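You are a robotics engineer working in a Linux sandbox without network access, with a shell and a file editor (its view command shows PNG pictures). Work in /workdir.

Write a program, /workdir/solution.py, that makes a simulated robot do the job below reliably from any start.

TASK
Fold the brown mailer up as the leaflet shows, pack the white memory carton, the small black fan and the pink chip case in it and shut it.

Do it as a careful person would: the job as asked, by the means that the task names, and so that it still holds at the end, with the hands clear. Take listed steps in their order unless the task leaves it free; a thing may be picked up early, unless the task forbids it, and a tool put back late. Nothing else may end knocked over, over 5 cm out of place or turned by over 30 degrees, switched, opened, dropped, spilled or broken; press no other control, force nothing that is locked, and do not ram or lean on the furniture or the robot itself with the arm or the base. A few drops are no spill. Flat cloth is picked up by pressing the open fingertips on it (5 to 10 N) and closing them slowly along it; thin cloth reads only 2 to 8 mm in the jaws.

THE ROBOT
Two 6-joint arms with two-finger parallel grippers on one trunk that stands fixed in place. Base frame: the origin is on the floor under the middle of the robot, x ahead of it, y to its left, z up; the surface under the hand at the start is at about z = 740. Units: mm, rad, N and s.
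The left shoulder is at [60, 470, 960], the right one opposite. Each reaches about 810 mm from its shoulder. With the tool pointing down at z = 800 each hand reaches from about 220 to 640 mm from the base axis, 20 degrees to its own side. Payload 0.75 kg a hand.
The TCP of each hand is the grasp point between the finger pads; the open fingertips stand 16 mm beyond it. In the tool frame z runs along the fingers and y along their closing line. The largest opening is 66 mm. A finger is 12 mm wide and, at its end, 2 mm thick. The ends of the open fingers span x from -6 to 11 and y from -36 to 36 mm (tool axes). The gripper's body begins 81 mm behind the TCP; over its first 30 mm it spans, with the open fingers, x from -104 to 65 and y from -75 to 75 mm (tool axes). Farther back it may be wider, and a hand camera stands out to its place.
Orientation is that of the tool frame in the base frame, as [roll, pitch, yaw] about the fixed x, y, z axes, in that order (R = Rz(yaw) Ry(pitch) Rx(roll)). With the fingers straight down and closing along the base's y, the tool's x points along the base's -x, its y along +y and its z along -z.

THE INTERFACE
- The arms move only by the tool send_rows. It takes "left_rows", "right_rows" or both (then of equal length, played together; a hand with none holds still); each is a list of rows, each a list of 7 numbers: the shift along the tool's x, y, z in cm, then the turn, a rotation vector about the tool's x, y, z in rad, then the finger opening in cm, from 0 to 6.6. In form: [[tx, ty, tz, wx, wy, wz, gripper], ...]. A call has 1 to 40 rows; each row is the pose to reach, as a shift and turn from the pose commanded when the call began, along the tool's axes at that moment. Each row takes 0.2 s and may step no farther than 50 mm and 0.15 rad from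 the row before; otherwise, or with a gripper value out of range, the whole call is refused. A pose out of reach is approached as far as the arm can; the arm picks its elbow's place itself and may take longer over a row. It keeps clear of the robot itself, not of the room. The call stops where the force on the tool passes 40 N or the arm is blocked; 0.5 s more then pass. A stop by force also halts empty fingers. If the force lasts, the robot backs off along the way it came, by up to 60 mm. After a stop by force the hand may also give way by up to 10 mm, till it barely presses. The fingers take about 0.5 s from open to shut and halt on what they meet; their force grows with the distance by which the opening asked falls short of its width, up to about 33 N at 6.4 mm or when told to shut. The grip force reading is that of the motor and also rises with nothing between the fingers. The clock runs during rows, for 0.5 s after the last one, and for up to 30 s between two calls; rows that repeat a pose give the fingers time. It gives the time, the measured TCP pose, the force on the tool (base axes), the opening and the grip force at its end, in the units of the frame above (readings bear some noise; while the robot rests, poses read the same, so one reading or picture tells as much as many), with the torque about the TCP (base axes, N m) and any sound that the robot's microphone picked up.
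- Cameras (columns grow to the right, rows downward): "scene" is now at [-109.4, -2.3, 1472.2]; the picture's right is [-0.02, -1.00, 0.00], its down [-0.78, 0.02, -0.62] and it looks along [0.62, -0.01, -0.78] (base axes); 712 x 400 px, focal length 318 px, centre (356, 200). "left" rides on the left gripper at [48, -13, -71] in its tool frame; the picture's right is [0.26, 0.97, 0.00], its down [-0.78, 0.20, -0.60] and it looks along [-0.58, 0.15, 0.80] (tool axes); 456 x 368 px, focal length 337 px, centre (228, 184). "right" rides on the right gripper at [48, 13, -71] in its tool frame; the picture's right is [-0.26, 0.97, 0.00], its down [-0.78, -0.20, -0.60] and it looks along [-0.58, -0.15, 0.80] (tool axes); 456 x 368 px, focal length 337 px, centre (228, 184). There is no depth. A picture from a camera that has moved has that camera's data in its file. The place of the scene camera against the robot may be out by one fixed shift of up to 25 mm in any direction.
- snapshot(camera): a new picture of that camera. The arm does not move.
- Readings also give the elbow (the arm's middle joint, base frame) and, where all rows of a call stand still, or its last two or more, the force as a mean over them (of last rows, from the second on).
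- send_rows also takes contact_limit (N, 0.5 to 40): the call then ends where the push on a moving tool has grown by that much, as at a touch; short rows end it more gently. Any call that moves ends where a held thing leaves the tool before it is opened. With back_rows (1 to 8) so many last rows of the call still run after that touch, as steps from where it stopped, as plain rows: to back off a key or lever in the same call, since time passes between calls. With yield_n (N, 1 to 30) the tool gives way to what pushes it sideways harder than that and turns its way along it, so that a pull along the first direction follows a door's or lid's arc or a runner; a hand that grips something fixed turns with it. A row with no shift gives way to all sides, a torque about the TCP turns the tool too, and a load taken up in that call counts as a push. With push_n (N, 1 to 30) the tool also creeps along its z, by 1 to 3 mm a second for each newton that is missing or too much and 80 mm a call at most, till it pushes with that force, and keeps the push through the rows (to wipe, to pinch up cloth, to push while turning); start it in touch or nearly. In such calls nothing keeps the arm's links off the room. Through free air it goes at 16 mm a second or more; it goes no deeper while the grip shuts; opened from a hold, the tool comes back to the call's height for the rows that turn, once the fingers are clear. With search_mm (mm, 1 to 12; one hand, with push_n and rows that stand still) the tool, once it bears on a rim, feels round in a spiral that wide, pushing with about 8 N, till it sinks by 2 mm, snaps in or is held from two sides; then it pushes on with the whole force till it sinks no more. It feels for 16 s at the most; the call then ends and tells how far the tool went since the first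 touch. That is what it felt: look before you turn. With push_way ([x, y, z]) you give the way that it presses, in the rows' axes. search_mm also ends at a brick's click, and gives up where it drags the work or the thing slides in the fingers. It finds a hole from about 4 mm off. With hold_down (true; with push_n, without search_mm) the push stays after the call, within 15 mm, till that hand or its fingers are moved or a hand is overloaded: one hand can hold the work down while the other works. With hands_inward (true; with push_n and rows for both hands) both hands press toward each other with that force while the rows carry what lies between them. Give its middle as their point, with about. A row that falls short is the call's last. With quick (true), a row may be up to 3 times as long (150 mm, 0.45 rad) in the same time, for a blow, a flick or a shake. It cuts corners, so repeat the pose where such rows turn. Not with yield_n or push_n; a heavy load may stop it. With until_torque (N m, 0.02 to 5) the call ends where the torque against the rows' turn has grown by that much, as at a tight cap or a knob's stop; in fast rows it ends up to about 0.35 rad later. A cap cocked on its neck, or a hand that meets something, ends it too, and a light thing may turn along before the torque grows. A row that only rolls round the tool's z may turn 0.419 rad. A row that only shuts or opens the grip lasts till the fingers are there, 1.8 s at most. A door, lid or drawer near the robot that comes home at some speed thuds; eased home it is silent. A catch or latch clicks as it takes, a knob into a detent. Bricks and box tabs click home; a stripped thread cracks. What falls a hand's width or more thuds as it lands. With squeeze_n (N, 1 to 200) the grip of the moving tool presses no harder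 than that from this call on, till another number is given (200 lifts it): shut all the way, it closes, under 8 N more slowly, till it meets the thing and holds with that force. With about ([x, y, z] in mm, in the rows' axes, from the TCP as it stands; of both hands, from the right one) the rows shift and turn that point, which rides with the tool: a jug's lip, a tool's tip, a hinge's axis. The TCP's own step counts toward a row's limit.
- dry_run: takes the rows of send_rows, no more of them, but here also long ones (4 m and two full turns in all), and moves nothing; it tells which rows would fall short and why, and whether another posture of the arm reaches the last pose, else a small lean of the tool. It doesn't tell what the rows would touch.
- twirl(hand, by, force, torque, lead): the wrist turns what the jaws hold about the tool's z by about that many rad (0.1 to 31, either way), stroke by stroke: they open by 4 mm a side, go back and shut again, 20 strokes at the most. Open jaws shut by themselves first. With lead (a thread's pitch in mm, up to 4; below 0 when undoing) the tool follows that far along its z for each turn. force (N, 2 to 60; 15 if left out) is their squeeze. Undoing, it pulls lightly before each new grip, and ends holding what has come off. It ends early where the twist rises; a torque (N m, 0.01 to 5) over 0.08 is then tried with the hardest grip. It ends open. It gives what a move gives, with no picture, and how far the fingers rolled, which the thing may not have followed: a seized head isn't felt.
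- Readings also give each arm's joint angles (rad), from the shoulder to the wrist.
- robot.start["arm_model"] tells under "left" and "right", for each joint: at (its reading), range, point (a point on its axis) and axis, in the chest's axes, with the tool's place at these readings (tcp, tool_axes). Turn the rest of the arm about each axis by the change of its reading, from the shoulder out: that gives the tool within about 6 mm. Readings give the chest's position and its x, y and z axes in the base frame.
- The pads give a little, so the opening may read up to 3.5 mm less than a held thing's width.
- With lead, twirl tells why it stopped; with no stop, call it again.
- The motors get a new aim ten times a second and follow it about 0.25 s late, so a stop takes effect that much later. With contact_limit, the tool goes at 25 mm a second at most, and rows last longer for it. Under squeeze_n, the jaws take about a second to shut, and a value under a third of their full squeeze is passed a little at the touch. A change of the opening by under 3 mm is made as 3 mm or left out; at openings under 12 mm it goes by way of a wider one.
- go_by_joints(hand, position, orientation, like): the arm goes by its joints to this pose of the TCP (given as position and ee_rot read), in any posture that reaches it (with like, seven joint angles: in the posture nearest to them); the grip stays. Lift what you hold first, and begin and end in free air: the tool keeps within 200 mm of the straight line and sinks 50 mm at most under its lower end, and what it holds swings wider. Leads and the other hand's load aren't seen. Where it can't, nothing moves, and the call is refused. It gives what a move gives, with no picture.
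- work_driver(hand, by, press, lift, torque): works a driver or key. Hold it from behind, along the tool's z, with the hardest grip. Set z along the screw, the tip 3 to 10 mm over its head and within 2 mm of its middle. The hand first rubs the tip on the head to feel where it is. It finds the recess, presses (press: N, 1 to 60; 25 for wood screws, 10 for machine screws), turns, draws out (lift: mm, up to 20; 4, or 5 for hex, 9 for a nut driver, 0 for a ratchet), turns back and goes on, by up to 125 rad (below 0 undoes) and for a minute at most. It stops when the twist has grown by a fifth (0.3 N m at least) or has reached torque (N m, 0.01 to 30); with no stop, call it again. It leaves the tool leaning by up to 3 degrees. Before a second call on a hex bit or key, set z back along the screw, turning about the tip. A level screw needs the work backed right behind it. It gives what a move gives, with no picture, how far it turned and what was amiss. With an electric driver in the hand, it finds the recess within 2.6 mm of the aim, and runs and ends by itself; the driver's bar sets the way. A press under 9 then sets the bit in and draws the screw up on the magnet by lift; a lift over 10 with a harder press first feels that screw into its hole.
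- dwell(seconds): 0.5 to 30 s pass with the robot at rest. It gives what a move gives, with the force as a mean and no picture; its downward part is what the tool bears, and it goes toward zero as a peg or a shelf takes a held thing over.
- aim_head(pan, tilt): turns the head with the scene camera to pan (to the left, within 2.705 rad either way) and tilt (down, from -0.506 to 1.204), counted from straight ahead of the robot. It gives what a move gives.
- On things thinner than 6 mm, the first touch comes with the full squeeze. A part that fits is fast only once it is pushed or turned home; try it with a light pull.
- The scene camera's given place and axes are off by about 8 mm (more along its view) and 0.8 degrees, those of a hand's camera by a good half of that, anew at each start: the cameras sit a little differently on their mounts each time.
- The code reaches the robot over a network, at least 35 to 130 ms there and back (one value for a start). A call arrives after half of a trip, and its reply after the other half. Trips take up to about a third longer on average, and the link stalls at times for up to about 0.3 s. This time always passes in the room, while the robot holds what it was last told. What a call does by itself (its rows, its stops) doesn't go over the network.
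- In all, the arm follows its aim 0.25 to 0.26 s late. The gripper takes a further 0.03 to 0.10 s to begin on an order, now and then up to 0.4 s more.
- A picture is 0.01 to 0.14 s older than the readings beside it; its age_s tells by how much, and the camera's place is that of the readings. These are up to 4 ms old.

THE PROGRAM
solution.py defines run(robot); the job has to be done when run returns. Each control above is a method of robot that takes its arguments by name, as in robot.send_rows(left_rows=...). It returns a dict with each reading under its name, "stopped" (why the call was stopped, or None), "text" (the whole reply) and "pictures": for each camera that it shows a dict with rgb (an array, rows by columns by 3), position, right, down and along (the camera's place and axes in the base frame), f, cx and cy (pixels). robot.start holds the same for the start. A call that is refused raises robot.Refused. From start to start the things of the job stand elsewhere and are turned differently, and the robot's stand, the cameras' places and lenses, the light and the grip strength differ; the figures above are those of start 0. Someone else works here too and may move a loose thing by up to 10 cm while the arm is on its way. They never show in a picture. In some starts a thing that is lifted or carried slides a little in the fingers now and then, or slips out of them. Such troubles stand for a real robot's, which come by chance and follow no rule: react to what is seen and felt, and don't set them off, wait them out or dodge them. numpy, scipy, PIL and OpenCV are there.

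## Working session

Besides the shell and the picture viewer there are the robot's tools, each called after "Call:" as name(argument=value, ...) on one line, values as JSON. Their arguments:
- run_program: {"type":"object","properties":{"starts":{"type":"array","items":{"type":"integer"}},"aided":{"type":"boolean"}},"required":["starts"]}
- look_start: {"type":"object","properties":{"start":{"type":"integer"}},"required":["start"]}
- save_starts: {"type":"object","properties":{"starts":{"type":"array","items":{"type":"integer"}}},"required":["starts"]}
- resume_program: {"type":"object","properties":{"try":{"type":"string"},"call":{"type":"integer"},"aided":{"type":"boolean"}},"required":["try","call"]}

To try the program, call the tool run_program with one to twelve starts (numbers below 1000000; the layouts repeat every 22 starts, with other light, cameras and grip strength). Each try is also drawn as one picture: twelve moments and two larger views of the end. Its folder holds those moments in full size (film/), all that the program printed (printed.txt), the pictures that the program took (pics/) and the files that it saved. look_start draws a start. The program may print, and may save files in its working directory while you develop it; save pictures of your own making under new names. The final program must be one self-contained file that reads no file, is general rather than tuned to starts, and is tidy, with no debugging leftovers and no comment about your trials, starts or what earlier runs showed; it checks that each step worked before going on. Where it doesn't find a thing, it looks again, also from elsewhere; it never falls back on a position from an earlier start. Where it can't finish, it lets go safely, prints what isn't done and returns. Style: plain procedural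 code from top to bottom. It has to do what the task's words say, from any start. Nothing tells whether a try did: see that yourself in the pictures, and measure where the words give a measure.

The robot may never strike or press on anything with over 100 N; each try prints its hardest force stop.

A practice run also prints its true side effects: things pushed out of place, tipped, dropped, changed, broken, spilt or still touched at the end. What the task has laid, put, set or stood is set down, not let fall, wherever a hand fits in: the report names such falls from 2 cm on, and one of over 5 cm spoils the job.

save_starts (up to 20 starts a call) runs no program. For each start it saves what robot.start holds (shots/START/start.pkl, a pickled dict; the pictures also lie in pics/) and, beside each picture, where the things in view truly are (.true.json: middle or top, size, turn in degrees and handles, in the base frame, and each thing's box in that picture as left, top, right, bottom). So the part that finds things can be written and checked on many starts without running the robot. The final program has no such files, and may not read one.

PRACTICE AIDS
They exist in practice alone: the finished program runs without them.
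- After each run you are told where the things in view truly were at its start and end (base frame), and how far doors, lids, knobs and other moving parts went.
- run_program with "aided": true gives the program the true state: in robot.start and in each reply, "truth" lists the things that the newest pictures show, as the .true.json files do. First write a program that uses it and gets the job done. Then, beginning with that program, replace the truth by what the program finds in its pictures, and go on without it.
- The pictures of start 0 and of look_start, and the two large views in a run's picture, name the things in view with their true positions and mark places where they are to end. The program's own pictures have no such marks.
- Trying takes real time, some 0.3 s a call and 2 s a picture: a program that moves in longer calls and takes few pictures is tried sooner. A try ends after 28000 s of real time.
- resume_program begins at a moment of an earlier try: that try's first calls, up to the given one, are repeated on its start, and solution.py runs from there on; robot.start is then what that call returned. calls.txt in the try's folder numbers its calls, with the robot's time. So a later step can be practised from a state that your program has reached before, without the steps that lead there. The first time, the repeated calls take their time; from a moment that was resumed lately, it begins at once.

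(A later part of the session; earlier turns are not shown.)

```bash
cd /workdir; cat src/b_mailer.py src/c_see.py src/d_look.py
```

```text
# ---------------------------------------------------------------- the mailer
# Its frame: origin under the middle of the base, u (x) toward the lid, v (y) to the left.

CARD = 2.6


def mirrored(half):
    return half + [(u, -v) for u, v in half[::-1]]


def mailer_panels():
    """For each panel: its parent, a point and the axis of its crease, and its outline in the flat blank."""
    panels = {
        'base': (None, (0, 0), X, mirrored([(-59, 98.2), (59, 98.2)])),
        'front': ('base', (-59, 0), Y, mirrored(
            [(-111.5, 3), (-114.5, 7.5), (-122, 10.5), (-122, 95.5), (-59, 95.5)])),
        'back': ('base', (59, 0), -Y, mirrored([(59, 95.5), (121.9, 95.5)])),
        'lid': ('back', (121.9, 0), -Y, mirrored([(121.9, 87.6), (236.1, 87.6)])),
        'tuck': ('lid', (236.1, 0), -Y, mirrored(
            [(236.1, 82.5), (273, 82.5), (283, 79.7), (290.7, 72.3), (293.7, 61.5)]))}
    ear = [(62.3, 95.5), (62.3, 149.8), (104, 149.8), (119, 123), (119, 95.5)]
    sides = {
        'front ear': ('front', 95, [(-u, v) for u, v in ear[::-1]]),
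        'back ear': ('back', 95, ear),
        'wing': ('lid', 87.3, [(124.8, 87.6), (129.2, 104.6), (144.8, 122.7), (172.4, 141), (211.3, 141), (229.5, 87.6)]),
        'outer': ('base', 98.25, [(-60.5, 98.2), (-60.5, 161.4), (60.5, 161.4), (60.5, 98.2)]),
        'top': ('outer', 161.4, [(-56.5, 161.4), (-56.5, 168.1), (56.5, 168.1), (56.5, 161.4)]),
        'inner': ('top', 168.1, [(-56.5, 168.1), (-53.2, 229.2), (-42, 229.2), (-40, 231.6), (-22, 231.6), (-20, 229.2),
                                 (20, 229.2), (22, 231.6), (40, 231.6), (42, 229.2), (53.2, 229.2), (56.5, 168.1)])}
    for side, sign in SIDES.items():
        for name, (parent, v, outline) in sides.items():
            panels[side + ' ' + name] = (parent if parent in panels else side + ' ' + parent, (0, sign * v), sign * X,
                                         [(a, sign * b) for a, b in outline[::sign]])
    return panels


PANELS = mailer_panels()


def folded(angles):
    """Where each panel lies in the mailer's frame when its creases stand at these angles."""
    frames = {}
    for name, (parent, point, axis, _) in PANELS.items():
        point, R = np.r_[point, CARD / 2], spin(axis * np.radians(angles.get(name, 0.)))
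        frames[name] = frames.get(parent, np.eye(4)) @ pose(R, point - R @ point)
    return frames

# ---------------------------------------------------------------- pictures

PLATE = (195., 833.)
SEATS = {camera: np.eye(4) for camera in (*HANDS, 'scene')}
BLANK = np.array(mirrored([
    (-111, .1), (-113, 6), (-118, 9.5), (-122, 10.5), (-122, 95.5), (-119, 96), (-119, 123), (-104, 149.8),
    (-60.5, 150), (-60.5, 162.3), (-56.5, 162.3), (-56.5, 168), (-53.2, 229.2), (-42, 229.2), (-40, 231.5),
    (-22, 231.5), (-20, 229.2), (20, 229.2), (22, 231.5), (40, 231.5), (42, 229.2), (53.2, 229.2), (56.5, 168),
    (56.5, 162.3), (60.5, 162.3), (60.5, 150), (104, 149.8), (119, 123), (119, 96), (122, 95.5), (123, 88),
    (125.3, 94), (129.2, 104.6), (136, 114), (144.8, 123), (158, 132.8), (172.4, 141), (211.3, 141), (229.5, 88),
    (237, 88), (237, 82.5), (273, 82.5), (283, 79.7), (290.7, 72.3), (293.7, 61.5)]))


def nudge(x):
    return pose(spin(np.radians(x[:3])), x[3:6])


def on_table(x, y, yaw):
    return pose(turn(Z, yaw), [x, y, TABLE])


def picture(camera):
    return view_of(camera, NOW['robot'].snapshot(camera=camera)['pictures'][camera])


def view_of(camera, shot):
    """A picture with its camera's pose, its brightness and its tint (card is redder than the table)."""
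    rgb = cv2.GaussianBlur(shot['rgb'].astype(np.float32), (0, 0), .7)
    given = camera_pose(shot)
    light, tint = rgb.mean(2), np.log((rgb[..., 0] + 12) / (rgb[..., 2] + 12))
    bright = light > .45 * np.percentile(light, 80)
    grey = tint[bright & (abs(tint) < .14)]
    view = dict(camera=camera, f=shot['f'], centre=np.array([shot['cx'], shot['cy']]) - .5, given=given, rgb=rgb,
                light=light, bright=bright, tint=tint - (np.median(grey) if grey.size > 500 else .03))
    if camera in HANDS:
        view['q'] = solve(camera, given @ inverse(ARM[camera]['mount']), ARM[camera]['q'], -.1)[0]
    view['eye'] = eye(view, SEATS[camera], ARM.get(camera, {}).get('offset'))
    view['bright'] &= ~behind_plate(view)
    return view


def behind_plate(view):
    """The pixels that show the robot's own base plate."""
    v, u = np.indices(view['light'].shape)
    rays = np.dstack([(u - view['centre'][0]), (v - view['centre'][1]), np.full(u.shape, view['f'])]) @ view['eye'][:3, :3].T
    x, _, z = view['eye'][:3, 3]
    return (rays[..., 2] < 0) & (z > PLATE[1]) & ((x - PLATE[0]) * -rays[..., 2] + (z - PLATE[1]) * rays[..., 0] < 0)


def eye(view, seat, offset):
    hand = view['camera']
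    return (forward(hand, view['q'] + offset) @ ARM[hand]['mount'] if hand in HANDS else view['given']) @ seat


def project(view, C, points):
    p = (points - C[:3, 3]) @ C[:3, :3]
    return p[..., :2] / np.maximum(p[..., 2:], 1) * view['f'] + view['centre']


def from_above(view, image, corner, size, pitch, z):
    """An image of the view, resampled as a map of a level plane (rows along y, columns along x)."""
    y, x = np.mgrid[:size[1], :size[0]] * pitch
    uv = project(view, view['eye'], np.dstack([x + corner[0], y + corner[1], np.full(x.shape, z)]))
    return cv2.remap(image.astype(np.float32), uv.astype(np.float32), None, cv2.INTER_LINEAR)


def dashes(line, spacing, shortest=0.):
    """Short pieces along a line of points, each as a pair of points."""
    pieces = []
    for a, b in zip(line, line[1:]):
        length = np.linalg.norm(b - a)
        count = max(1, int(length / spacing)) if length > shortest else 0
        pieces += [[a + (b - a) * (i + 1) / (count + 1) + k * unit(b - a) for k in (0, .1)] for i in range(count)]
    return np.array(pieces)


def find_edges(image, valid, pieces, radius, least):
    """Across each projected piece, the steepest fall of the image toward its right: index, place and normal."""
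    along = pieces[:, 1] - pieces[:, 0]
    normal = along[:, ::-1] * [-1, 1] / (np.linalg.norm(along, axis=1)[:, None] + 1e-9)
    offsets = np.arange(-radius, radius + .01, .5 if radius > 6 else .25)

    def sample(layer, shift):
        uv = pieces[:, :1] + (offsets + shift)[:, None] * normal[:, None]
        return map_coordinates(layer.astype(np.float32), [uv[..., 1], uv[..., 0]], order=1)
    fall = (sample(image, -1) - sample(image, 1)) * (sample(valid, -2.5) * sample(valid, 2.5) > .9)
    best = fall.argmax(1)
    index = np.flatnonzero((fall.max(1) > least) & (best > 0) & (best < len(offsets) - 1))
    peak = np.maximum(fall - .6 * fall.max(1)[:, None], 0) * (abs(offsets - offsets[best, None]) < 2) + 1e-9
    return index, (pieces[:, 0] + (peak @ offsets / peak.sum(1))[:, None] * normal)[index], normal[index]


def fit(model, searches, spread, radii, x=None):
    """Parameters that lay the model's projected pieces on the edges found; also the misses (px) in each picture."""
    x = np.zeros(len(spread)) if x is None else x
    for radius in radii:
        found = [search(pieces, radius) for search, pieces in zip(searches, model(x))]

        def misses(x):
            return [((pieces[index, 0] - uv) * normal).sum(1) for pieces, (index, uv, normal) in zip(model(x), found)]
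        scale = max(.5, radius / 5)
        x = least_squares(lambda x: np.concatenate([miss / np.sqrt(1 + (miss / scale) ** 2 / 2) for miss in misses(x)]
                                                   + [x / spread * 2 * scale]), x, x_scale=spread, max_nfev=8).x
    return x, misses(x)


# ---------------------------------------------------------------- finding the blank, and calibrating on it

RIM = dashes(np.c_[BLANK, np.full(len(BLANK), CARD)][[0, *range(len(BLANK))[::-1]]], 5, 7)
LOOKOUTS = {'left': [((460, 340, 970), 135), ((460, 200, 1070), 0), ((260, 60, 1070), 315), ((260, 200, 1070), 90),
                     ((460, 200, 1070), 225), ((260, 340, 1070), 270)],
            'right': [((260, -140, 970), 270), ((460, -20, 1070), 0), ((260, 80, 1070), 0), ((260, 80, 1070), 135),
                      ((360, -140, 970), 180), ((460, -200, 1020), 180)]}


def rim_search(view):
    return lambda pieces, radius: find_edges(view['tint'], view['bright'], pieces, radius, .06)


def finger_rims(hand):
    """The outlines of the open fingertips as the hand's own camera sees them, in the tool frame."""
    rims = []
    for k in (-1, 1):
        low, high = (1.4, 4.1) if k != SIDES[hand] else (3.4, 3.2)
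        line = np.array([(-1.65 - low, 33 * k, 0), (-1.65, 33 * k, 16), (8.6, 33 * k, 16), (8.6 + high, 33 * k, 6)])
        rims.append(dashes(line[::k], 2.))
    return np.concatenate(rims)


def match_blank(view, near, reach, yaws):
    """The pose near a point that lays the flat blank best on the card in a picture, and its score (1 at best)."""
    pitch, half = 4., 80
    card = np.clip((view['tint'] - .11) / .04, -1, 1) * view['bright']
    corner = np.asarray(near[:2]) - reach - half * pitch
    chart = from_above(view, card, corner, [int(2 * reach / pitch) + 2 * half + 1] * 2, pitch, TABLE + CARD)
    found = []
    for yaw in yaws:
        shape = np.zeros((2 * half + 1,) * 2, np.float32)
        cv2.fillPoly(shape, [(BLANK @ turn(Z, yaw)[:2, :2].T / pitch + half).round().astype(np.int32)], 1)
        _, score, _, cell = cv2.minMaxLoc(cv2.matchTemplate(chart, shape, cv2.TM_CCORR))
        found.append((score / shape.sum(), *(corner + (np.array(cell) + half) * pitch), yaw))
    score, x, y, yaw = max(found)
    return on_table(x, y, yaw), score


def facing(hand, position, target, roll=None):
    """The tool pose that puts the hand's camera at a position and points it at a target."""
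    along = unit(np.asarray(target, float) - position)
    right = unit(np.cross(along, along * [-1, -1, 0] if roll is None else turn(Z, roll)[:, 0]))
    return pose(np.c_[right, np.cross(along, right), along], position) @ inverse(ARM[hand]['mount'])


def seen_alone(view, guess):
    """The camera's pose in the blank's frame from this picture alone, or None."""
    C = inverse(match_blank(view, guess[:3, 3], 100, heading(guess) + np.arange(-18, 19, 3))[0]) @ view['eye']
    for _ in range(2):
        x, (misses,) = fit(lambda x: [project(view, nudge(x) @ C, RIM)], [rim_search(view)],
                           np.array([6., 6, 6, 30, 30, 30]), (36, 24, 16, 10, 6, 3))
        C = nudge(x) @ C
    return C if (abs(misses) < 1).sum() > 60 else None


def seat_by_fingers(hand, view, light):
    """The shift of a hand camera on its mount that puts the fingertips where they show."""
    shifts = np.mgrid[-16:17, -16:17, -18:19:2].reshape(3, -1).T.astype(float)
    pieces = project(view, np.eye(4), apply(inverse(ARM[hand]['mount']), finger_rims(hand)) - shifts[:, None, None])
    along = pieces[..., 1, :] - pieces[..., 0, :]
    normal = along[..., ::-1] * [-1, 1] / np.linalg.norm(along, axis=-1)[..., None]
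    outside, inside = (map_coordinates(light, (pieces[..., 0, :] + k * normal).T[::-1], order=1) for k in (-3, 3))
    return shifts[(outside - inside).sum(0).argmax()]


def fit_arms(views, box):
    """Fit the joint offsets, the cameras' seats and the blank's pose to pictures of the blank and the fingertips."""
    def unpack(x):
        return (dict(left=np.radians(x[:6]), right=np.radians(x[6:12]), scene=None),
                dict(left=nudge(x[12:18]), right=nudge(x[18:24]), scene=nudge(x[24:30])),
                box @ pose(turn(Z, x[32]), [x[30], x[31], 0]))

    def model(x):
        offsets, seats, blank = unpack(x)
        eyes = [inverse(blank) @ eye(view, seats[view['camera']], offsets[view['camera']]) for view in views]
        return ([project(view, C, RIM) for view, C in zip(views, eyes)]
                + [project(own[hand][0], ARM[hand]['mount'] @ seats[hand], fingers[hand]) for hand in HANDS])

    def rim(view):
        alone = project(view, view['alone'], RIM)
        return lambda pieces, radius: rim_search(view)(alone if radius > 3 else pieces, 3)

    def tips(hand):
        return lambda pieces, radius: find_edges(light[hand], light[hand] >= 0, pieces, min(radius, 6), 15)
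    own = {hand: [view for view in views if view['camera'] == hand] for hand in HANDS}
    light = {hand: np.max([view['light'] for view in own[hand]], 0) for hand in HANDS}
    fingers = {hand: finger_rims(hand) for hand in HANDS}
    x = np.zeros(33)
    x[15:18], x[21:24] = (seat_by_fingers(hand, own[hand][0], light[hand]) for hand in HANDS)
    spread = np.array([1.5, 1, 1, 3, 2, 3] * 2 + [.5, .5, .5, 4, 4, 4] * 2 + [.8, .8, .8, 15, 15, 15, 30, 30, 4])
    x, misses = fit(model, [*map(rim, views), *map(tips, HANDS)], spread, (100, 20, 6, 3, 3), x)
    agreeing = [(abs(miss) < 2).sum() > max(10, .6 * len(miss)) for miss in misses]
    return unpack(x), agreeing[0] and sum(agreeing) >= len(agreeing) - 1


def park(hand, **options):
    """Hold a hand clear of the mailer, with its camera on it."""
    x, y, _ = NOW['box'][:3, 3]
    swing(hand, facing(hand, [x - 80, y + 300 * SIDES[hand], 1040], [x + 25, y, TABLE + 55]), rest=2, **options)


def stand_back():
    for hand in HANDS:
        swing(hand, facing(hand, [240, 420 * SIDES[hand], 1060], [380, 80, TABLE]), grip=66, rest=2)


def find_blank():
    for pan in (.05, .35, -.25):
        take_readings(NOW['robot'].aim_head(pan=pan, tilt=.97))
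        stand_back()
        view = picture('scene')
        box, score = match_blank(view, [380, 100], 280, range(-180, 180, 5))
        if score > .4:
            return view, box
    raise GiveUp('the mailer is not to be seen')


def calibrate():
    """Find the blank and use it to learn how the arms and the cameras truly stand."""
    for _ in range(3):
        scene, box = find_blank()
        views = [scene]
        for hand in HANDS:
            for position, roll in LOOKOUTS[hand]:
                goal = facing(hand, position, apply(box, [40, 0, 0]), roll)
                if posture_for(hand, [goal])[1] < 5:
                    swing(hand, goal, rest=2)
                    views.append(picture(hand))
            stand_back()
        views.append(picture('scene'))
        for view in views:
            view['alone'] = seen_alone(view, box)
        views = [view for view in views if view['alone'] is not None]
        if all(sum(view['camera'] == camera for view in views) >= (4 if camera in HANDS else 2) for camera in SEATS):
            (offsets, seats, NOW['box']), agreed = fit_arms(views, box)
            if agreed:
                SEATS.update(seats)
                for hand, arm in ARM.items():
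                    arm.update(aim=arm['aim'] - arm['offset'] + offsets[hand], offset=offsets[hand])
                return
    raise GiveUp('the pictures of the mailer do not agree')

# ---------------------------------------------------------------- following the mailer

def track(views, doubtful):
    raise GiveUp('no tracker')


def look(holder=None, **expected):
    """Bring the mailer's pose and its creases up to date; the creases just worked on come with their likely angles."""
    expected = {name.replace('_', ' '): angle for name, angle in expected.items()}
    NOW['angles'].update(expected)
    for hand in HANDS:
        if hand != holder:
            park(hand)
    views = [picture(camera) for camera in SEATS]
    track(views, list(expected))
    chart_obstacles(views[-1])


def angle(name):
    return NOW['angles'].get(name, 0.)


# ---------------------------------------------------------------- room on the table

CHART = dict(corner=np.array([0., -600]), size=(225, 325), pitch=4.)
RIMS = {name: dashes(np.c_[outline + outline[:1], np.full(len(outline) + 1, CARD / 2)], 8)[:, 0]
        for name, (_, _, _, outline) in PANELS.items()}


def chart_obstacles(scene):
    """Keep a map of the distance to the blue things on the table: the board and the cloth."""
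    chart = from_above(scene, scene['tint'] < -.18, z=TABLE + 8, **CHART)
    _, patches, sizes, _ = cv2.connectedComponentsWithStats((chart > .5).astype(np.uint8))
    chart = (patches > 0) & (sizes[patches, cv2.CC_STAT_AREA] > 200)
    NOW['blue'] = NOW.get('blue', chart) | chart
    NOW['room'] = cv2.distanceTransform((~NOW['blue']).astype(np.uint8), cv2.DIST_L2, 5) * CHART['pitch']


def near_edge(scene):
    """How far ahead of the robot the table is seen to begin."""
    lit = from_above(scene, scene['bright'], (150, -150), (70, 130), 3, TABLE).mean(0)
    return 150 + 3 * np.flatnonzero(np.r_[0, lit] < .5)[-1]


def spot(x, y, yaw, turns=(0,), nearer=(0, -10), **wrists):
    """The pose nearest to the wished one to which the mailer slides freely, and at which the wrists reach their work."""
    frames = folded(NOW['angles'])
    points = np.concatenate([apply(frames[name], RIMS[name]) for name in PANELS])
    points = points[points[:, 2] < 30]
    margin = np.where(points[:, 1] > 0, 25, 8)
    here = np.r_[NOW['box'][:2, 3], heading(NOW['box'])]

    def room(where):
        cells = (apply(on_table(*where), points)[:, :2] - CHART['corner']) / CHART['pitch']
        return map_coordinates(NOW['room'], cells.T[::-1], order=1, mode='nearest')

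    def cost(shift):
        goal = np.add((x, y, yaw), shift)
        crowding = sum(np.maximum(margin * share - room(here + (goal - here) * share), 0).sum() for share in (.4, .7, 1))
        overreach = sum(max(0, np.linalg.norm(apply(on_table(*goal), wrist) - ARM[hand]['points'][1]) - 582)
                        for hand, wrist in wrists.items())
        return np.abs(shift) @ [4, 1, 4] + 3 * crowding + 100 * overreach
    shifts = [(dx, dy, turned) for dx in (10, *nearer) for dy in range(-64, 121, 8) for turned in turns]
    return on_table(*np.add((x, y, yaw), min(shifts, key=cost)))
```

```bash
cd /workdir; cat src/f_pack.py src/g_shut.py; cat dev/h2.py dev/env.py dev/mk.py; cat o s; ls runs | tail -30
```

```text
# ---------------------------------------------------------------- packing

ITEMS = {'memory carton': dict(size=(92, 40, 17), place=-38), 'fan': dict(size=(50, 50, 16), place=34),
         'chip case': dict(size=(62, 42, 16), place=-4)}
HAND_BODY = np.array([(x, y, z) for x, half in ((-104, 28), (-34, 75), (24, 75), (63, 28)) for y in (-half, half) for z in (-78, -135)])


def match_item(view, name, near, reach):
    raise GiveUp('no item finder')


def find_item(name):
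    stand_back()
    item, score = match_item(picture('scene'), name, [450, -150], 330)
    require(score > .5, 'the %s is not to be seen' % name)
    return item


def way_into_box(name, grip):
    """The right hand's poses from beside the mailer to an item's place in it."""
    place = ITEMS[name]['place']
    return [NOW['box'] @ pose(turn(Z, yaw), p) @ grip
            for yaw, p in ((-32, [-50, -200, 84]), (0, [3, place, 84]), (0, [3, place, CARD]))]


def choose_grip(name, item):
    """Of the ways to take an item across its width, the one that the arm follows best: the item's turn and the grip."""
    def strain(path):
        body = apply(path[-1], HAND_BODY)
        crowding = np.minimum(PLATE[0] - body[:, 0], PLATE[1] + 15 - body[:, 2]).max()
        return posture_for('right', path)[1] + max(0, crowding) / 2
    length, width, _ = ITEMS[name]['size']
    choices = []
    for tilt in (8, 13, 18, 23):
        grip = at(lean(0, tilt, 180), [0, 0, 6 + tilt / 12])
        setting_down = strain(way_into_box(name, grip))
        for turned in range(0, 360, 90 if length == width else 180):
            taking = item @ pose(turn(Z, turned), np.zeros(3)) @ grip
            detour = abs(heading(inverse(NOW['box']) @ item @ pose(turn(Z, turned), np.zeros(3))))
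            choices.append((setting_down + strain([raised(taking, 80), taking]) + tilt / 20 + detour / 200, turned, grip))
    return min(choices, key=lambda choice: choice[0])[1:]


def pick(name):
    """Take an item, looking again from just over it; gives its pose and the grip."""
    item = find_item(name)
    for _ in range(4):
        turned, grip = choose_grip(name, item)
        item = item @ pose(turn(Z, turned), np.zeros(3))
        lift_clear('right')
        swing('right', raised(item @ grip, 80), [item @ grip], grip=66, squeeze_n=200)
        place('right', raised(item @ grip, 55), tolerance=3, rest=2)
        seen, score = match_item(picture('right'), name, item[:3, 3], 130)
        period = 90 if name == 'fan' else 180
        twist = (heading(inverse(item) @ seen) + period / 2) % period - period / 2
        moved = np.linalg.norm((seen - item)[:2, 3])
        item = pose(turn(Z, heading(item) + twist), seen[:3, 3]) if score > .5 else find_item(name)
        if score > .5 and moved < 20 and abs(twist) < 20:
            place('right', raised(item @ grip, 22), tolerance=1.5)
            place('right', item @ grip, tolerance=1.5, tries=2, step=10)
            set_grip('right', 0, rest=3)
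            return item, grip
    raise GiveUp('the %s does not stay where it is seen' % name)


def lift_clear(hand):
    low = TABLE + 110 - tip(hand)[2]
    if low > 0:
        lift(hand, low)


def make_room():
    """Open the fingers between the carton and the fan, to leave a gap for the chip case."""
    R = lean(0, 18, 180)
    place('right', [on_box(R, [6, -4, 80]), on_box(R, [6, -4, 30])], grip=0, tolerance=1.5)
    place('right', on_box(R, [6, -4, 10]), tolerance=1.5, tries=2, step=10)
    unload('right')
    for width in (20, 32, 42):
        set_grip('right', width, rest=2)
    set_grip('right', 24, rest=2)
    lift('right', 80, step=15)


def pack(name):
    width = ITEMS[name]['size'][1]
    for _ in range(4):
        item, grip = pick(name)
        beside, over, goal = way_into_box(name, grip)
        if holds('right', width - 6, width + 4):
            lift('right', 70, step=15)
        if holds('right', width - 6, width + 4):
            swing('right', beside, [over, goal])
        if holds('right', width - 6, width + 4):
            move('right', over, step=20)
        if holds('right', width - 6, width + 4):
            place('right', raised(goal, 24), tolerance=1.5, step=15)
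            move('right', goal, step=6, push=-2 * Z)
            unload('right')
            set_grip('right', width + 4, rest=3)
            lift('right', 18, step=4, rest=0)
            lift('right', 67, step=15)
            return
        set_grip('right', 66, rest=2)
        lift_clear('right')
    raise GiveUp('the %s does not stay in the fingers' % name)


def let_go_of_wall(hand):
    set_grip(hand, 30, rest=2)
    leave(hand, [0, 0, 85], [-20, 80 * SIDES[hand], 40])


def take_wall(hand):
    R, v = lean(0, 0, 180), 94 * SIDES[hand]
    swing(hand, on_box(R, [-10, v * 1.6, 130]), [on_box(R, [0, v, 40])], grip=34, squeeze_n=200)
    place(hand, [on_box(R, [0, v, 100]), on_box(R, [0, v, 75])], tolerance=2)
    move(hand, on_box(R, [0, v, 38]), step=12)
    set_grip(hand, 0, rest=3)
    require(holds(hand, 5, 12), 'the %s wall is not in the fingers' % hand)


def pack_all():
    let_go_of_wall('right')
    park('right')
    carry('left', 360, 80, 44, 3, right=[-78, 36, 206])
    let_go_of_wall('left')
    look(front=87, back=88, lid=-12)
    pack('memory carton')
    pack('fan')
    make_room()
    pack('chip case')
    look()

# ---------------------------------------------------------------- the wings, the tuck and the lid

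def tuck_grip(lid, tuck, v, yaw, sideways=0, depth=22):
    """The pose of a hand that pinches the tuck, leaning sideways toward the side that it is not on."""
    point = on_panel('tuck', [236.1 + depth, v, CARD / 2], dict(back=88, lid=lid, tuck=tuck))
    return on_box(turn(Y, 2 - lid - tuck) @ lean(yaw, sideways, yaw), point)


def fold_wing(hand, holder):
    """One hand holds the lid upright by the tuck; the other sweeps a wing far round with closed fingers."""
    s, lid = SIDES[hand], angle('back') + angle('lid') - 88
    R = lean(-80 * s, 70, -80 * s)

    def holding(lid):
        return tuck_grip(lid, 0, -45 * s, 90 * s, 45, 25)

    def behind(wing, out=36, gap=6):
        return on_box(R, on_panel(hand + ' wing', [190, s * (87.3 + out), CARD / 2 - gap], {'back': 88, hand + ' wing': wing}))
    swing(holder, backed(holding(lid), 75), [holding(0)], grip=66, squeeze_n=200)
    place(holder, holding(lid), tolerance=3)
    set_grip(holder, 0, rest=3)
    require(holds(holder), 'the tuck is not in the fingers')
    move(holder, holding(0), step=10, push=-5 * Z)
    start = min(angle(hand + ' wing'), 0) - 5
    swing(hand, behind(start, 110, 25), [behind(-20), behind(157)], grip=0, squeeze_n=200)
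    place(hand, behind(start, gap=18), tolerance=3)
    move(hand, [behind(wing) for wing in (*range(0, 141, 20), 150, 157)], step=12)
    wait(10)
    move(hand, [behind(wing, gap=10) for wing in (140, 120, 100, 80, 60)] + [behind(50, 110, 15)], step=20)
    look(holder, lid=0, **{hand + ' wing': 90})


def hold_wall():
    """Press the right hand's open fingertips on the top of the right wall."""
    beside, over, on = (on_box(lean(85, 55, 85), p, [8, 0, 16]) for p in ([0, -135, 100], [0, -94, 72], [0, -94, 64]))
    swing('right', beside, [on], grip=56)
    place('right', over, tolerance=1.5)
    move('right', on, step=6, push=-7 * Z)


def fold_tuck():
    """Pinch the tuck, fold it over, and bring the lid forward with it."""
    def path(*stages):
        return [tuck_grip(lid, tuck, 30, -90) for lid, tuck in stages]
    set_grip('left', 50, rest=2)
    place('left', path((-5, 0)), tolerance=3, step=20)
    set_grip('left', 0, rest=3)
    require(holds('left'), 'the tuck is not in the fingers')
    move('left', path((0, 0)), step=10)
    carry('left', 408, 100, 0)
    look('left', lid=0)
    hold_wall()
    move('left', path((0, 0), (-3, 15), (-5, 30), (-8, 50), (-12, 70), (-16, 90), (-20, 108)), step=12, push=-2 * Z)
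    move('left', path((-10, 98), (5, 83), (20, 68), (34, 54)), step=12, push=-2 * Z)
    set_grip('left', 40, rest=3)
    move('left', backed(aimed('left'), 45))
    lift('left', 75)
    look('right', lid=6, tuck=54, back=90)


def shut_lid():
    """The front fingertip steers the tuck in behind the front wall; the rear one presses the lid home."""
    def on_tuck(lid, tuck, tilt, high=0):
        point = on_panel('tuck', [236.1 + 30, 35, 0], dict(back=90, lid=lid, tuck=tuck))
        return on_box(turn(Y, -tilt) @ lean(0, 0, -90), point + high * Z, fingertip(-1, 56))

    def on_top(lid, tilt, width):
        point = on_panel('lid', [121.9 + 62, 35, 0], dict(back=90, lid=lid))
        return on_box(turn(Y, -tilt) @ lean(0, 0, -90), point, fingertip(1, width + 2))
    lid, tuck = angle('back') + angle('lid') - 90, angle('tuck')
    path = [on_tuck(*stage) for stage in ((lid, tuck, 0), (lid + 10, tuck + 16, 0), (28, 90, 0), (40, 108, 0),
                                          (50, 115, 5), (60, 115, 10), (68, 115, 15))]
    swing('left', on_tuck(lid, tuck, 10, 42), path, grip=54)
    place('left', on_tuck(lid, tuck, 0, 10), tolerance=2)
    move('left', path, step=8)
    move('left', on_top(69, 12, 54), step=8)
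    move('left', on_top(70, 0, 66), grip=66, step=8)
    move('left', [on_top(lid, 0, 66) for lid in (78, 85, 91)], step=5, push=-4 * Z, rest=3)
    lift('left', 70)
    leave('right', [0, -6, 16], [0, -100, 50])
    look(lid=90, tuck=92, back=90)


def shut():
    take_wall('left')
    carry('left', 360, 85, -5, 3)
    let_go_of_wall('left')
    look()
    fold_wing('left', 'right')
    set_grip('right', 66, rest=2)
    move('right', backed(aimed('right'), 80))
    look(lid=-10)
    fold_wing('right', 'left')
    fold_tuck()
    shut_lid()
    require(angle('back') + angle('lid') > 174, 'the lid is not shut')


def do_job():
    calibrate()
    NOW['angles'] = {}
    NOW['edge'] = near_edge(picture('scene'))
    look()
    fold_walls()
    fold_sides()
    pack_all()
    shut()

# ======== dev harness 2: logs every move, keeps the looks; AID says which parts use the truth
import pickle, sys, time, os, traceback
np.set_printoptions(precision=1,suppress=True,linewidth=220)
DBG=dict(n=0,S={},A={},T={},G=np.eye(4),shown={},k=0,B=None)
def say(*a): print(DBG['n'],*a,file=DBG['out'],flush=True)
def mine(n):
    n=n[13:].replace(' wall top',' top').replace(' wall','').replace(' flap','').replace('lid wing','wing'); return n
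def short(n):
    w=n.split(); return {'front':'fw','back':'bw','lid':'lid','tuck':'tk'}.get(n) or w[0][0].upper()+w[1][0]
def note(r):
    for t in r.get('truth') or []:
        if 'now' in t and t['name'].startswith('brown'): DBG['A'][mine(t['name'])]=t['now']
        elif t['name']=='brown mailer': DBG['B']=pose(turn(Z,t['yaw']+90),[t['centre'][0],t['centre'][1],740]); DBG['m']=t
        else: DBG['T'][t['name']]=t
class Spy:
    def __init__(s,r): s.r=r; s.start=r.start; s.Refused=r.Refused
    def __getattr__(s,k):
        def f(**kw):
            keep(); r=getattr(s.r,k)(**kw); DBG['n']+=1; note(r)
            if k=='snapshot': DBG['shot']=r['pictures'][kw['camera']]
            if r.get('stopped') or 'short' in r['text']: say('STOP',where(),str(r.get('stopped'))[:90],[l[40:170] for l in r['text'].split('\n') if 'short' in l])
            for l in r['text'].split('\n'):
                if 'heard' in l: say('HEARD',l[-60:])
            return r
        return f
def keep(): DBG['S'][DBG['n']]=pickle.dumps((ARM,{k:v for k,v in NOW.items() if k not in('robot','reply','room','blue')},SEATS,DBG['G']))
def where():
    f=sys._getframe(1)
    while f and f.f_code.co_name in('where','f','send','travel','move','place','lift','leave','set_grip','swing','wait','st','press','unload','carry','look','track','picture','match_item','<listcomp>'): f=f.f_back
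    return '%s:%d'%(f.f_code.co_name,f.f_lineno-f.f_code.co_firstlineno)
def delta():
    d={k:v for k,v in DBG['A'].items() if abs(v-DBG['shown'].get(k,0))>=2.5}; DBG['shown'].update(d)
    return ' '.join('%s=%.0f'%(short(k),v) for k,v in d.items())
def slip():
    if DBG['B'] is None: return ''
    E=inverse(NOW['box'])@DBG['G']@DBG['B']; e=(round(E[0,3]),round(E[1,3]),round(heading(E)),DBG['m']['tilt'])
    return 'box%d,%d,%d,t%d'%e if max(map(abs,e))>1 else ''
def st(h,tag=''):
    if 'box' not in NOW: return
    B=NOW['box']; r=NOW['reply']
    say(where()+tag,h[0],'%.0f,%.0f,%.0f'%tuple(apply(inverse(B),tip(h))),'g%.1f/%.0f'%(r[h+'_gripper_width'],r[h+'_grasp_force']),'F%.0f,%.0f,%.0f'%tuple(np.array(r[h+'_force'])@B[:3,:3]),delta(),slip())
def send(commands,_f=send,**o):
    r=_f(commands,**o); DBG['h']=list(commands)[0]; w=where()
    quiet=sys._getframe(1).f_code.co_name=='travel' and 'place' in [sys._getframe(k).f_code.co_name for k in (2,3)]
    if not quiet and (not w.startswith(('park','stand_back','calib')) or delta_pending()): st(DBG['h'])
    return r
def delta_pending(): return any(abs(v-DBG['shown'].get(k,0))>=2.5 for k,v in DBG['A'].items())
def place(hand,path,_f=place,**o):
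    r=_f(hand,path,**o); st(hand,'e%.1f'%r); return r
def wait(seconds,_f=wait): _f(seconds); st(DBG['h'],'w')
def picture(camera,_f=picture):
    v=_f(camera); s=dict(DBG['shot']); s['rgb']=cv2.imencode('.png',s['rgb'])[1]; v['shot']=s; return v
def dump(kind,views,**k):
    DBG['k']+=1
    pickle.dump(dict(kind=kind,where=where(),n=DBG['n'],shots=[(v['camera'],v['shot']) for v in views],ARM=ARM,SEATS=SEATS,box=NOW.get('box'),angles=dict(NOW.get('angles',{})),
        true_box=None if DBG['B'] is None else DBG['G']@DBG['B'],true_angles=dict(DBG['A']),things=DBG['T'],G=DBG['G'],tilt=DBG.get('m',{}).get('tilt'),**k),open('look%03d.pkl'%DBG['k'],'wb'))
def calibrate(_f=calibrate):
    _f()
    if DBG['B'] is not None: DBG['G']=NOW['box']@inverse(DBG['B'])
    say('CAL t',NOW['reply']['t'],NOW['box'][:2,3],round(heading(NOW['box']),1),'G',None if DBG['B'] is None else ((NOW['box']-DBG['B'])[:2,3],round(heading(DBG['G']),1)),*[np.degrees(ARM[h]['offset']) for h in HANDS])
def track(views,doubtful,*a,_f=track,**k):
    dump('look',views,doubtful=doubtful); before=slip(); r=True; t=time.time()
    if 'track' in AID: NOW['box']=DBG['G']@DBG['B']; NOW['angles'].update(DBG['A'])
    else: r=_f(views,doubtful,*a,**k)
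    err=' '.join('%s%+.0f'%(short(n),angle(n)-v) for n,v in DBG['A'].items() if abs(angle(n)-v)>4)
    say('LOOK',DBG['k'],where(),'t%.0f'%NOW['reply']['t'],'(%.0f,%.0f,%.0f)'%(*NOW['box'][:2,3],heading(NOW['box'])),'was',before,' '.join('%s=%.0f'%(short(n),angle(n)) for n in doubtful),'| err',slip(),err,r,'%.0fs'%(time.time()-t)); return r
def true_item(name):
    t=[t for k,t in DBG['T'].items() if name in k]
    return DBG['G']@pose(turn(Z,t[0]['yaw']),[*t[0]['centre'][:2],t[0]['foot_top_z'][0]]) if t else None
def match_item(view,name,near,reach,*a,_f=match_item):
    dump('item',[view],name=name,near=near,reach=reach); T=true_item(name)
    M,s=(T,1) if 'item' in AID else _f(view,name,near,reach,*a)
    say('ITEM',DBG['k'],where(),name,M[:3,3],round(heading(M)),'%.2f'%s,'err',None if T is None else ((M-T)[:3,3],round((heading(M)-heading(T)+45)%90-45))); return M,s
def pack(name,_f=pack):
    _f(name); v=picture('right'); dump('packed',[v],name=name)
    if DBG['B'] is not None: say('PACKED',*['%s %s %.0f t%s'%(n[0],(inverse(DBG['G']@DBG['B'])@true_item(n))[:3,3],heading(inverse(DBG['G']@DBG['B'])@true_item(n)),[t['tilt'] for k,t in DBG['T'].items() if n in k][0]) for n in ITEMS if true_item(n) is not None])
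def run(robot,_f=globals().get('run')):
    DBG['out']=open('out.txt','w'); note(robot.start); robot=Spy(robot)
    try:
        if STATE:
            DBG['n']=STATE[0]; a,n,s,DBG['G']=pickle.loads(STATE[1]); ARM.update(a); NOW.update(n); SEATS.update(s); NOW['robot']=robot; NOW['reply']=robot.start
            if 'left_position' in robot.start: take_readings(robot.start)
            chart_obstacles(picture('scene')); resume()
        elif _f: _f(robot)
        else: connect(robot,robot.start); do_job(); say('DONE')
    except GiveUp as e: say('GIVEUP',e,[f.name for f in traceback.extract_tb(sys.exc_info()[2])][1:]); print('GIVEUP',e)
    finally:
        say('END t',NOW['reply']['t'],' '.join('%s=%.0f'%(short(k),v) for k,v in DBG['A'].items())); keep(); pickle.dump(DBG['S'],open('states.pkl','wb'))
# offline env on look*.pkl datasets
import glob,pickle,sys,time
for f in sorted(glob.glob('/workdir/src/*.py')): exec(open(f).read())
np.set_printoptions(precision=1,suppress=True,linewidth=200)
def load(p):
    d=pickle.load(open(p if p[0]=='/' else '/workdir/runs/'+p,'rb')); ARM.update(d['ARM']); SEATS.update(d['SEATS']); NOW.update(box=d['box'],angles=dict(d['angles']))
    d['views']=[view_of(c,dict(s,rgb=cv2.imdecode(s['rgb'],1))) for c,s in d['shots']]; return d
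def looks(run): return sorted(glob.glob('/workdir/runs/%s/look*.pkl'%run))
def run_views(run,lo,hi):
    import json; from PIL import Image
    S=pickle.load(open(f'/workdir/runs/{run}/states.pkl','rb')); calls=[int(l.split()[0]) for l in open(f'/workdir/runs/{run}/calls.txt') if 'snapshot' in l]; out=[]
    for n,p in zip(calls,sorted(glob.glob(f'/workdir/runs/{run}/pics/*.png'))[3:]):
        if lo<=n<=hi:
            a,_,s,_=pickle.loads(S[n-1]); ARM.update(a); SEATS.update(s); s=json.load(open(p[:-3]+'json')); s['rgb']=np.array(Image.open(p).convert('RGB')); out.append(view_of(p[:-4].split('_')[-1],s))
    return out
# mk.py [aid=track,item] [extra files] [@run_start:call]: build solution.py (dev) = src/* + harness
import sys,pickle,glob,base64
S=None; AID=[]; src=''.join(open(f).read()+'\n' for f in sorted(glob.glob('/workdir/src/*.py')))+open('/workdir/dev/h2.py').read()
for a in sys.argv[1:]:
    if a[0]=='@':
        r,n=a[1:].split(':'); S=(int(n),pickle.load(open(f'/workdir/runs/{r}/states.pkl','rb'))[int(n)])
    elif a.startswith('aid='): AID=a[4:].split(',')
    else: src+=open(f'/workdir/dev/{a}.py').read()+'\n'
open('/workdir/solution.py','w').write(src+'AID=%r\nimport base64\nSTATE=pickle.loads(base64.b64decode(%r))\n'%(AID,base64.b64encode(pickle.dumps(S))))
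#!/bin/bash
for d in $(ls -d /workdir/runs/${1}* | tail -${N:-1}); do echo $d; cut -c1-${W:-260} $d/out.txt; done
#!/bin/bash
# s RUN [tail lines]: short view of all starts of a run
for d in $(ls -d /workdir/runs/${1}*); do echo "== ${d##*/}"; grep -E "${P:-STOP|PACKED|HEARD|DONE}" $d/out.txt | sed 's/stopped in row//;s/the force on the tool passed its limit at 40 N.*/40N/;s/ar as the arm can: //' | cut -c1-${W:-130} | head -${H:-10}; tail -${2:-2} $d/out.txt | cut -c1-${W:-170}; done
061_start6
062_start6
063_start6
064_start6
065_start19
065_start3
065_start4
065_start9
066_start0
066_start14
066_start19
066_start3
066_start6
066_start9
067_start0
067_start12
067_start14
067_start19
067_start3
067_start9
068_start0
068_start12
068_start14
068_start3
068_start6
068_start9
069_start12
069_start19
069_start3
069_start9
```

```bash
cd /workdir; for r in 066_start6 067_start12 067_start3 068_start0 068_start3 ; do echo == $r; grep -nE "crack_lid|take_lid|hold_down:|stand_lid" runs/$r/out.txt | cut -c1-130 | head -24; done
```

```text
== 066_start6
27:92 hold_down:4 r -10,-36,53 g65.9/0 F-5,-12,2  
28:97 hold_down:4e3.5 r -9,-31,7 g65.9/0 F-1,-1,-4  box2,3,0,t0
29:98 hold_down:4 r -9,-33,5 g65.9/0 F-3,-7,25  box2,3,0,t0
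30:99 crack_lid:3 l 188,106,57 g65.9/0 F-8,4,3  box2,3,0,t0
31:104 crack_lid:3e1.4 l 193,104,7 g65.9/0 F2,-1,-5  box2,3,0,t0
32:105 crack_lid:3 l 193,104,2 g65.1/0 F-10,3,10  box2,3,0,t0
33:106 crack_lid:4 l 192,104,2 g65.9/0 F2,-2,-4  box2,3,0,t0
34:107 crack_lid:5 l 205,115,8 g27.4/8 F17,2,-3  box0,4,1,t0
35:108 crack_lid:7 l 154,115,102 g20.7/2 F15,1,-0 bw=5 Lw=7 lid=55 box-1,4,2,t0
36:109 crack_lid:10 l 147,107,128 g20.0/0 F1,0,-4 bw=-0 Lw=0 lid=18 box-1,4,2,t0
37:113 LOOK 6 crack_lid:11 t220 (321,172,4) was box-1,4,2,t0 lid=18 bw=-0 | err   True 0s
38:114 stand_lid_up:9 l 197,108,81 g50.0/0 F-12,4,1  
39:119 stand_lid_up:10e1.0 l 201,106,25 g50.0/0 F7,-2,-4  
40:120 stand_lid_up:11 l 98,115,94 g50.3/1 F10,-3,-2 bw=10 Lw=8 lid=77 
41:121 stand_lid_up:13 l 123,50,95 g50.3/1 F-6,5,0 Lw=1 lid=70 
42:122 stand_lid_up:14 l 124,49,96 g1.9/31 F-6,5,1 lid=81 
43:123 take_lid:8 r -38,-113,75 g65.9/0 F4,10,-4 bw=7 
46:129 hold_down:4 r -81,-46,53 g0.0/24 F-0,-13,2  
47:134 hold_down:4e2.6 r -80,-41,8 g0.0/24 F0,2,-4  
48:135 hold_down:4 r -80,-44,5 g0.0/25 F-2,-21,26  
54:144 hold_down:4 r -21,-51,53 g65.9/0 F-2,-12,2  
55:149 hold_down:4e3.8 r -20,-47,7 g65.9/0 F2,10,-5 lid=89 
56:150 hold_down:4 r -20,-49,5 g65.5/0 F-0,-0,24  
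== 067_start12
3:101 hold_down:6 l 86,127,61 g0.0/22 F-3,7,2  
4:106 hold_down:6e0.8 l 88,123,11 g0.0/21 F-1,1,-5  
5:107 hold_down:6 l 88,123,3 g0.0/22 F-2,3,19  
6:108 hold_down:6 r 29,-126,56 g0.0/21 F-12,-9,0  
7:113 hold_down:6e4.2 r 33,-123,8 g0.0/22 F13,10,-4  
8:114 hold_down:6 r 31,-123,5 g0.0/22 F-6,-4,20  
12:122 hold_down:6 l 30,125,60 g0.0/23 F-4,4,2  
13:125 hold_down:6e1.0 l 35,122,11 g0.0/22 F2,-2,-4  
14:126 hold_down:6 l 35,124,3 g0.0/22 F-2,4,24  
15:127 hold_down:6 r 31,-127,56 g0.0/22 F-7,-12,1  
16:132 hold_down:6e0.6 r 35,-122,12 g0.0/22 F7,12,-3  
17:133 hold_down:6 r 34,-124,5 g0.0/21 F-4,-5,20  
21:141 hold_down:6 l 30,125,60 g0.0/22 F-6,3,2  
22:144 hold_down:6e1.5 l 34,123,11 g0.0/23 F0,-0,-5  
23:145 hold_down:6 l 35,123,3 g0.0/22 F-5,3,20  
24:146 hold_down:6 r 34,-128,57 g0.0/22 F-5,-13,1  
25:151 hold_down:6e3.5 r 35,-124,9 g0.0/22 F-1,-3,-5  
26:152 hold_down:6 r 35,-123,6 g0.0/22 F-2,-5,22  
30:160 hold_down:6 l 30,124,61 g0.0/22 F-8,4,3  
31:163 hold_down:6e1.3 l 34,122,11 g0.0/22 F-1,1,-4  
32:164 hold_down:6 l 34,123,3 g0.0/22 F-2,-0,22  
33:165 hold_down:6 r 34,-127,58 g0.0/22 F-3,-12,0  
34:170 hold_down:6e2.3 r 36,-123,9 g0.0/22 F1,2,-4  
35:171 hold_down:6 r 36,-122,6 g0.0/22 F-2,-11,20  
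== 067_start3
3:41 hold_down:6 l 29,121,60 g0.0/17 F-7,4,2  
4:45 hold_down:6e0.7 l 35,123,11 g0.0/17 F2,-0,-5  
5:46 hold_down:6 l 34,125,3 g0.0/17 F-6,3,17  
6:47 hold_down:6 r 32,-127,56 g0.0/16 F-6,-9,2  
7:51 hold_down:6e0.9 r 36,-122,16 g0.0/17 F6,7,-4  
8:52 hold_down:6 r 32,-126,5 g0.0/17 F-12,-17,21  
12:60 hold_down:6 r -3,-35,57 g65.8/0 F-4,-11,3  
13:64 hold_down:6e1.4 r 0,-30,14 g65.8/0 F0,2,-4  box1,2,0,t0
14:65 hold_down:6 r -2,-35,6 g65.6/0 F-7,-18,28  box2,2,0,t0
15:66 crack_lid:4 l 189,105,54 g65.8/0 F-9,3,2  box2,3,0,t0
16:71 crack_lid:4e1.7 l 193,104,8 g65.8/0 F6,-3,-4  box2,3,0,t0
17:72 crack_lid:4 l 193,103,5 g64.6/0 F-2,2,15  box2,3,0,t0
18:73 crack_lid:5 l 192,102,6 g65.8/1 F12,-5,-2  box2,3,0,t0
19:74 crack_lid:6 l 191,103,5 g20.3/0 F2,-1,-2  box2,3,0,t0
20:75 crack_lid:8 l 147,107,97 g20.3/0 F14,-3,-2  box2,4,0,t0
21:76 crack_lid:11 l 146,105,127 g20.3/0 F-1,-0,-4  box2,4,0,t0
22:80 LOOK 3 crack_lid:12 t170 (337,185,-3) was box3,4,0,t0 lid=-0 bw=0 | err   True 0s
23:81 take_lid:9 r -31,-113,77 g65.8/0 F4,9,-3  
24:82 take_lid:12 l -76,347,241 g65.4/0 F-4,-3,-4  
25:87 LOOK 4 take_lid:13 t180 (336,184,-3) was  lid=-0 bw=0 | err   True 0s
26:88 hold_down:6 r -3,-34,58 g65.8/0 F-5,-11,2  
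27:93 hold_down:6e2.3 r 1,-31,14 g65.8/0 F-2,-3,-3  
28:94 hold_down:6 r 0,-35,7 g65.8/0 F-6,-14,28  
29:95 crack_lid:4 l 188,105,58 g65.4/0 F-10,4,1  
== 068_start0
3:41 hold_down:6 l 33,122,59 g0.0/23 F-7,1,2  
4:45 hold_down:6e0.8 l 35,121,11 g0.0/23 F1,-0,-5  
5:46 hold_down:6 l 33,123,3 g0.0/23 F-7,-0,17  
6:47 hold_down:6 r 37,-127,58 g0.0/24 F0,-13,2  
7:52 hold_down:6e2.1 r 35,-123,12 g0.0/24 F0,12,-4  
8:53 hold_down:6 r 34,-125,8 g0.0/24 F0,-10,20  
12:61 hold_down:6 r 13,-35,58 g66.0/0 F-2,-12,2  
13:66 hold_down:6e1.4 r 16,-30,14 g66.0/0 F4,13,-4  box2,4,0,t0
14:67 hold_down:6 r 13,-32,9 g65.9/0 F-6,-16,23  box2,4,0,t0
15:68 crack_lid:3 l 195,106,55 g65.8/0 F-9,4,1  box3,4,0,t0
16:73 crack_lid:3e1.7 l 197,104,9 g65.8/0 F8,-4,-5  box3,4,0,t0
17:74 crack_lid:3 l 197,103,2 g65.3/0 F-7,2,9  box3,4,0,t0
18:75 crack_lid:4 l 196,103,2 g65.8/0 F3,-3,-4  box3,4,0,t0
19:76 crack_lid:5 l 208,115,8 g24.5/9 F16,2,-2  box-1,6,1,t0
20:77 crack_lid:7 l 152,107,100 g13.3/0 F13,-3,-1 lid=12 box-4,7,2,t0
21:78 crack_lid:10 l 149,108,130 g13.3/0 F-1,-0,-5  box-4,7,2,t0
22:82 LOOK 3 crack_lid:11 t179 (305,176,-3) was box-4,7,2,t0 lid=12 bw=0 | err   True 0s
23:83 stand_lid_up:9 l 200,106,71 g50.3/0 F-12,4,1  
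24:87 stand_lid_up:10e1.3 l 203,106,13 g50.3/0 F-2,0,-3  
25:88 stand_lid_up:11 l 100,116,94 g50.6/1 F11,-1,-3 bw=11 lid=76 Lw=9 
26:89 stand_lid_up:13 l 123,51,93 g50.4/1 F-7,4,0 bw=8 lid=70 Lw=1 
27:90 stand_lid_up:14 l 124,51,94 g1.8/33 F-7,5,0 lid=81 
28:91 take_lid:9 r -12,-117,75 g66.0/0 F4,10,-2  
31:97 hold_down:6 r -80,-57,57 g0.0/23 F-1,-13,3  
== 068_start3
3:41 hold_down:6 l 29,121,60 g0.0/17 F-5,3,2  
4:45 hold_down:6e0.8 l 35,123,11 g0.0/17 F-1,1,-4  
5:46 hold_down:6 l 35,124,3 g0.0/17 F-7,3,17  
6:47 hold_down:6 r 31,-127,56 g0.0/16 F-7,-10,2  
7:52 hold_down:6e2.1 r 34,-123,14 g0.0/17 F-2,-1,-3  
8:53 hold_down:6 r 32,-127,5 g0.0/17 F-11,-15,21  
12:61 hold_down:6 r 13,-36,57 g65.8/0 F-5,-11,1  
13:66 hold_down:6e2.8 r 15,-32,13 g65.8/0 F-1,-1,-5  box1,2,0,t0
14:67 hold_down:6 r 15,-35,6 g65.4/0 F-5,-13,21  box1,2,0,t0
15:68 crack_lid:3 l 192,107,56 g65.8/0 F-9,4,1  box1,3,0,t0
16:72 crack_lid:3e1.4 l 197,105,8 g65.8/0 F-1,1,-4  box1,3,0,t0
17:73 crack_lid:3 l 198,104,3 g65.3/0 F-5,2,8  box1,3,0,t0
18:74 crack_lid:4 l 198,105,3 g65.8/0 F1,-1,-3  box1,3,0,t0
19:75 crack_lid:5 l 211,116,9 g15.4/6 F10,4,-4  box-1,4,1,t0
20:76 crack_lid:7 l 154,108,100 g12.8/0 F13,-4,-1  box-2,4,2,t0
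21:77 crack_lid:10 l 151,109,130 g12.8/0 F1,-0,-6  box-2,4,2,t0
22:81 LOOK 3 crack_lid:11 t174 (310,165,-1) was box-2,4,2,t0 lid=0 bw=0 | err   True 0s
23:82 take_lid:9 r -15,-117,77 g65.8/0 F5,10,-4  
24:83 take_lid:12 l -61,351,240 g65.6/0 F-3,-2,-4  
25:88 LOOK 4 take_lid:13 t184 (310,165,-1) was  lid=0 bw=-0 | err   True 0s
26:89 hold_down:6 r 14,-34,57 g65.8/0 F-3,-11,2  
27:94 hold_down:6e0.5 r 15,-30,15 g65.8/0 F3,10,-4  box1,2,0,t0
28:95 hold_down:6 r 14,-35,6 g65.6/0 F-8,-16,22  box1,2,0,t0
29:96 crack_lid:3 l 192,108,56 g65.6/0 F-8,4,1  box1,3,0,t0
```

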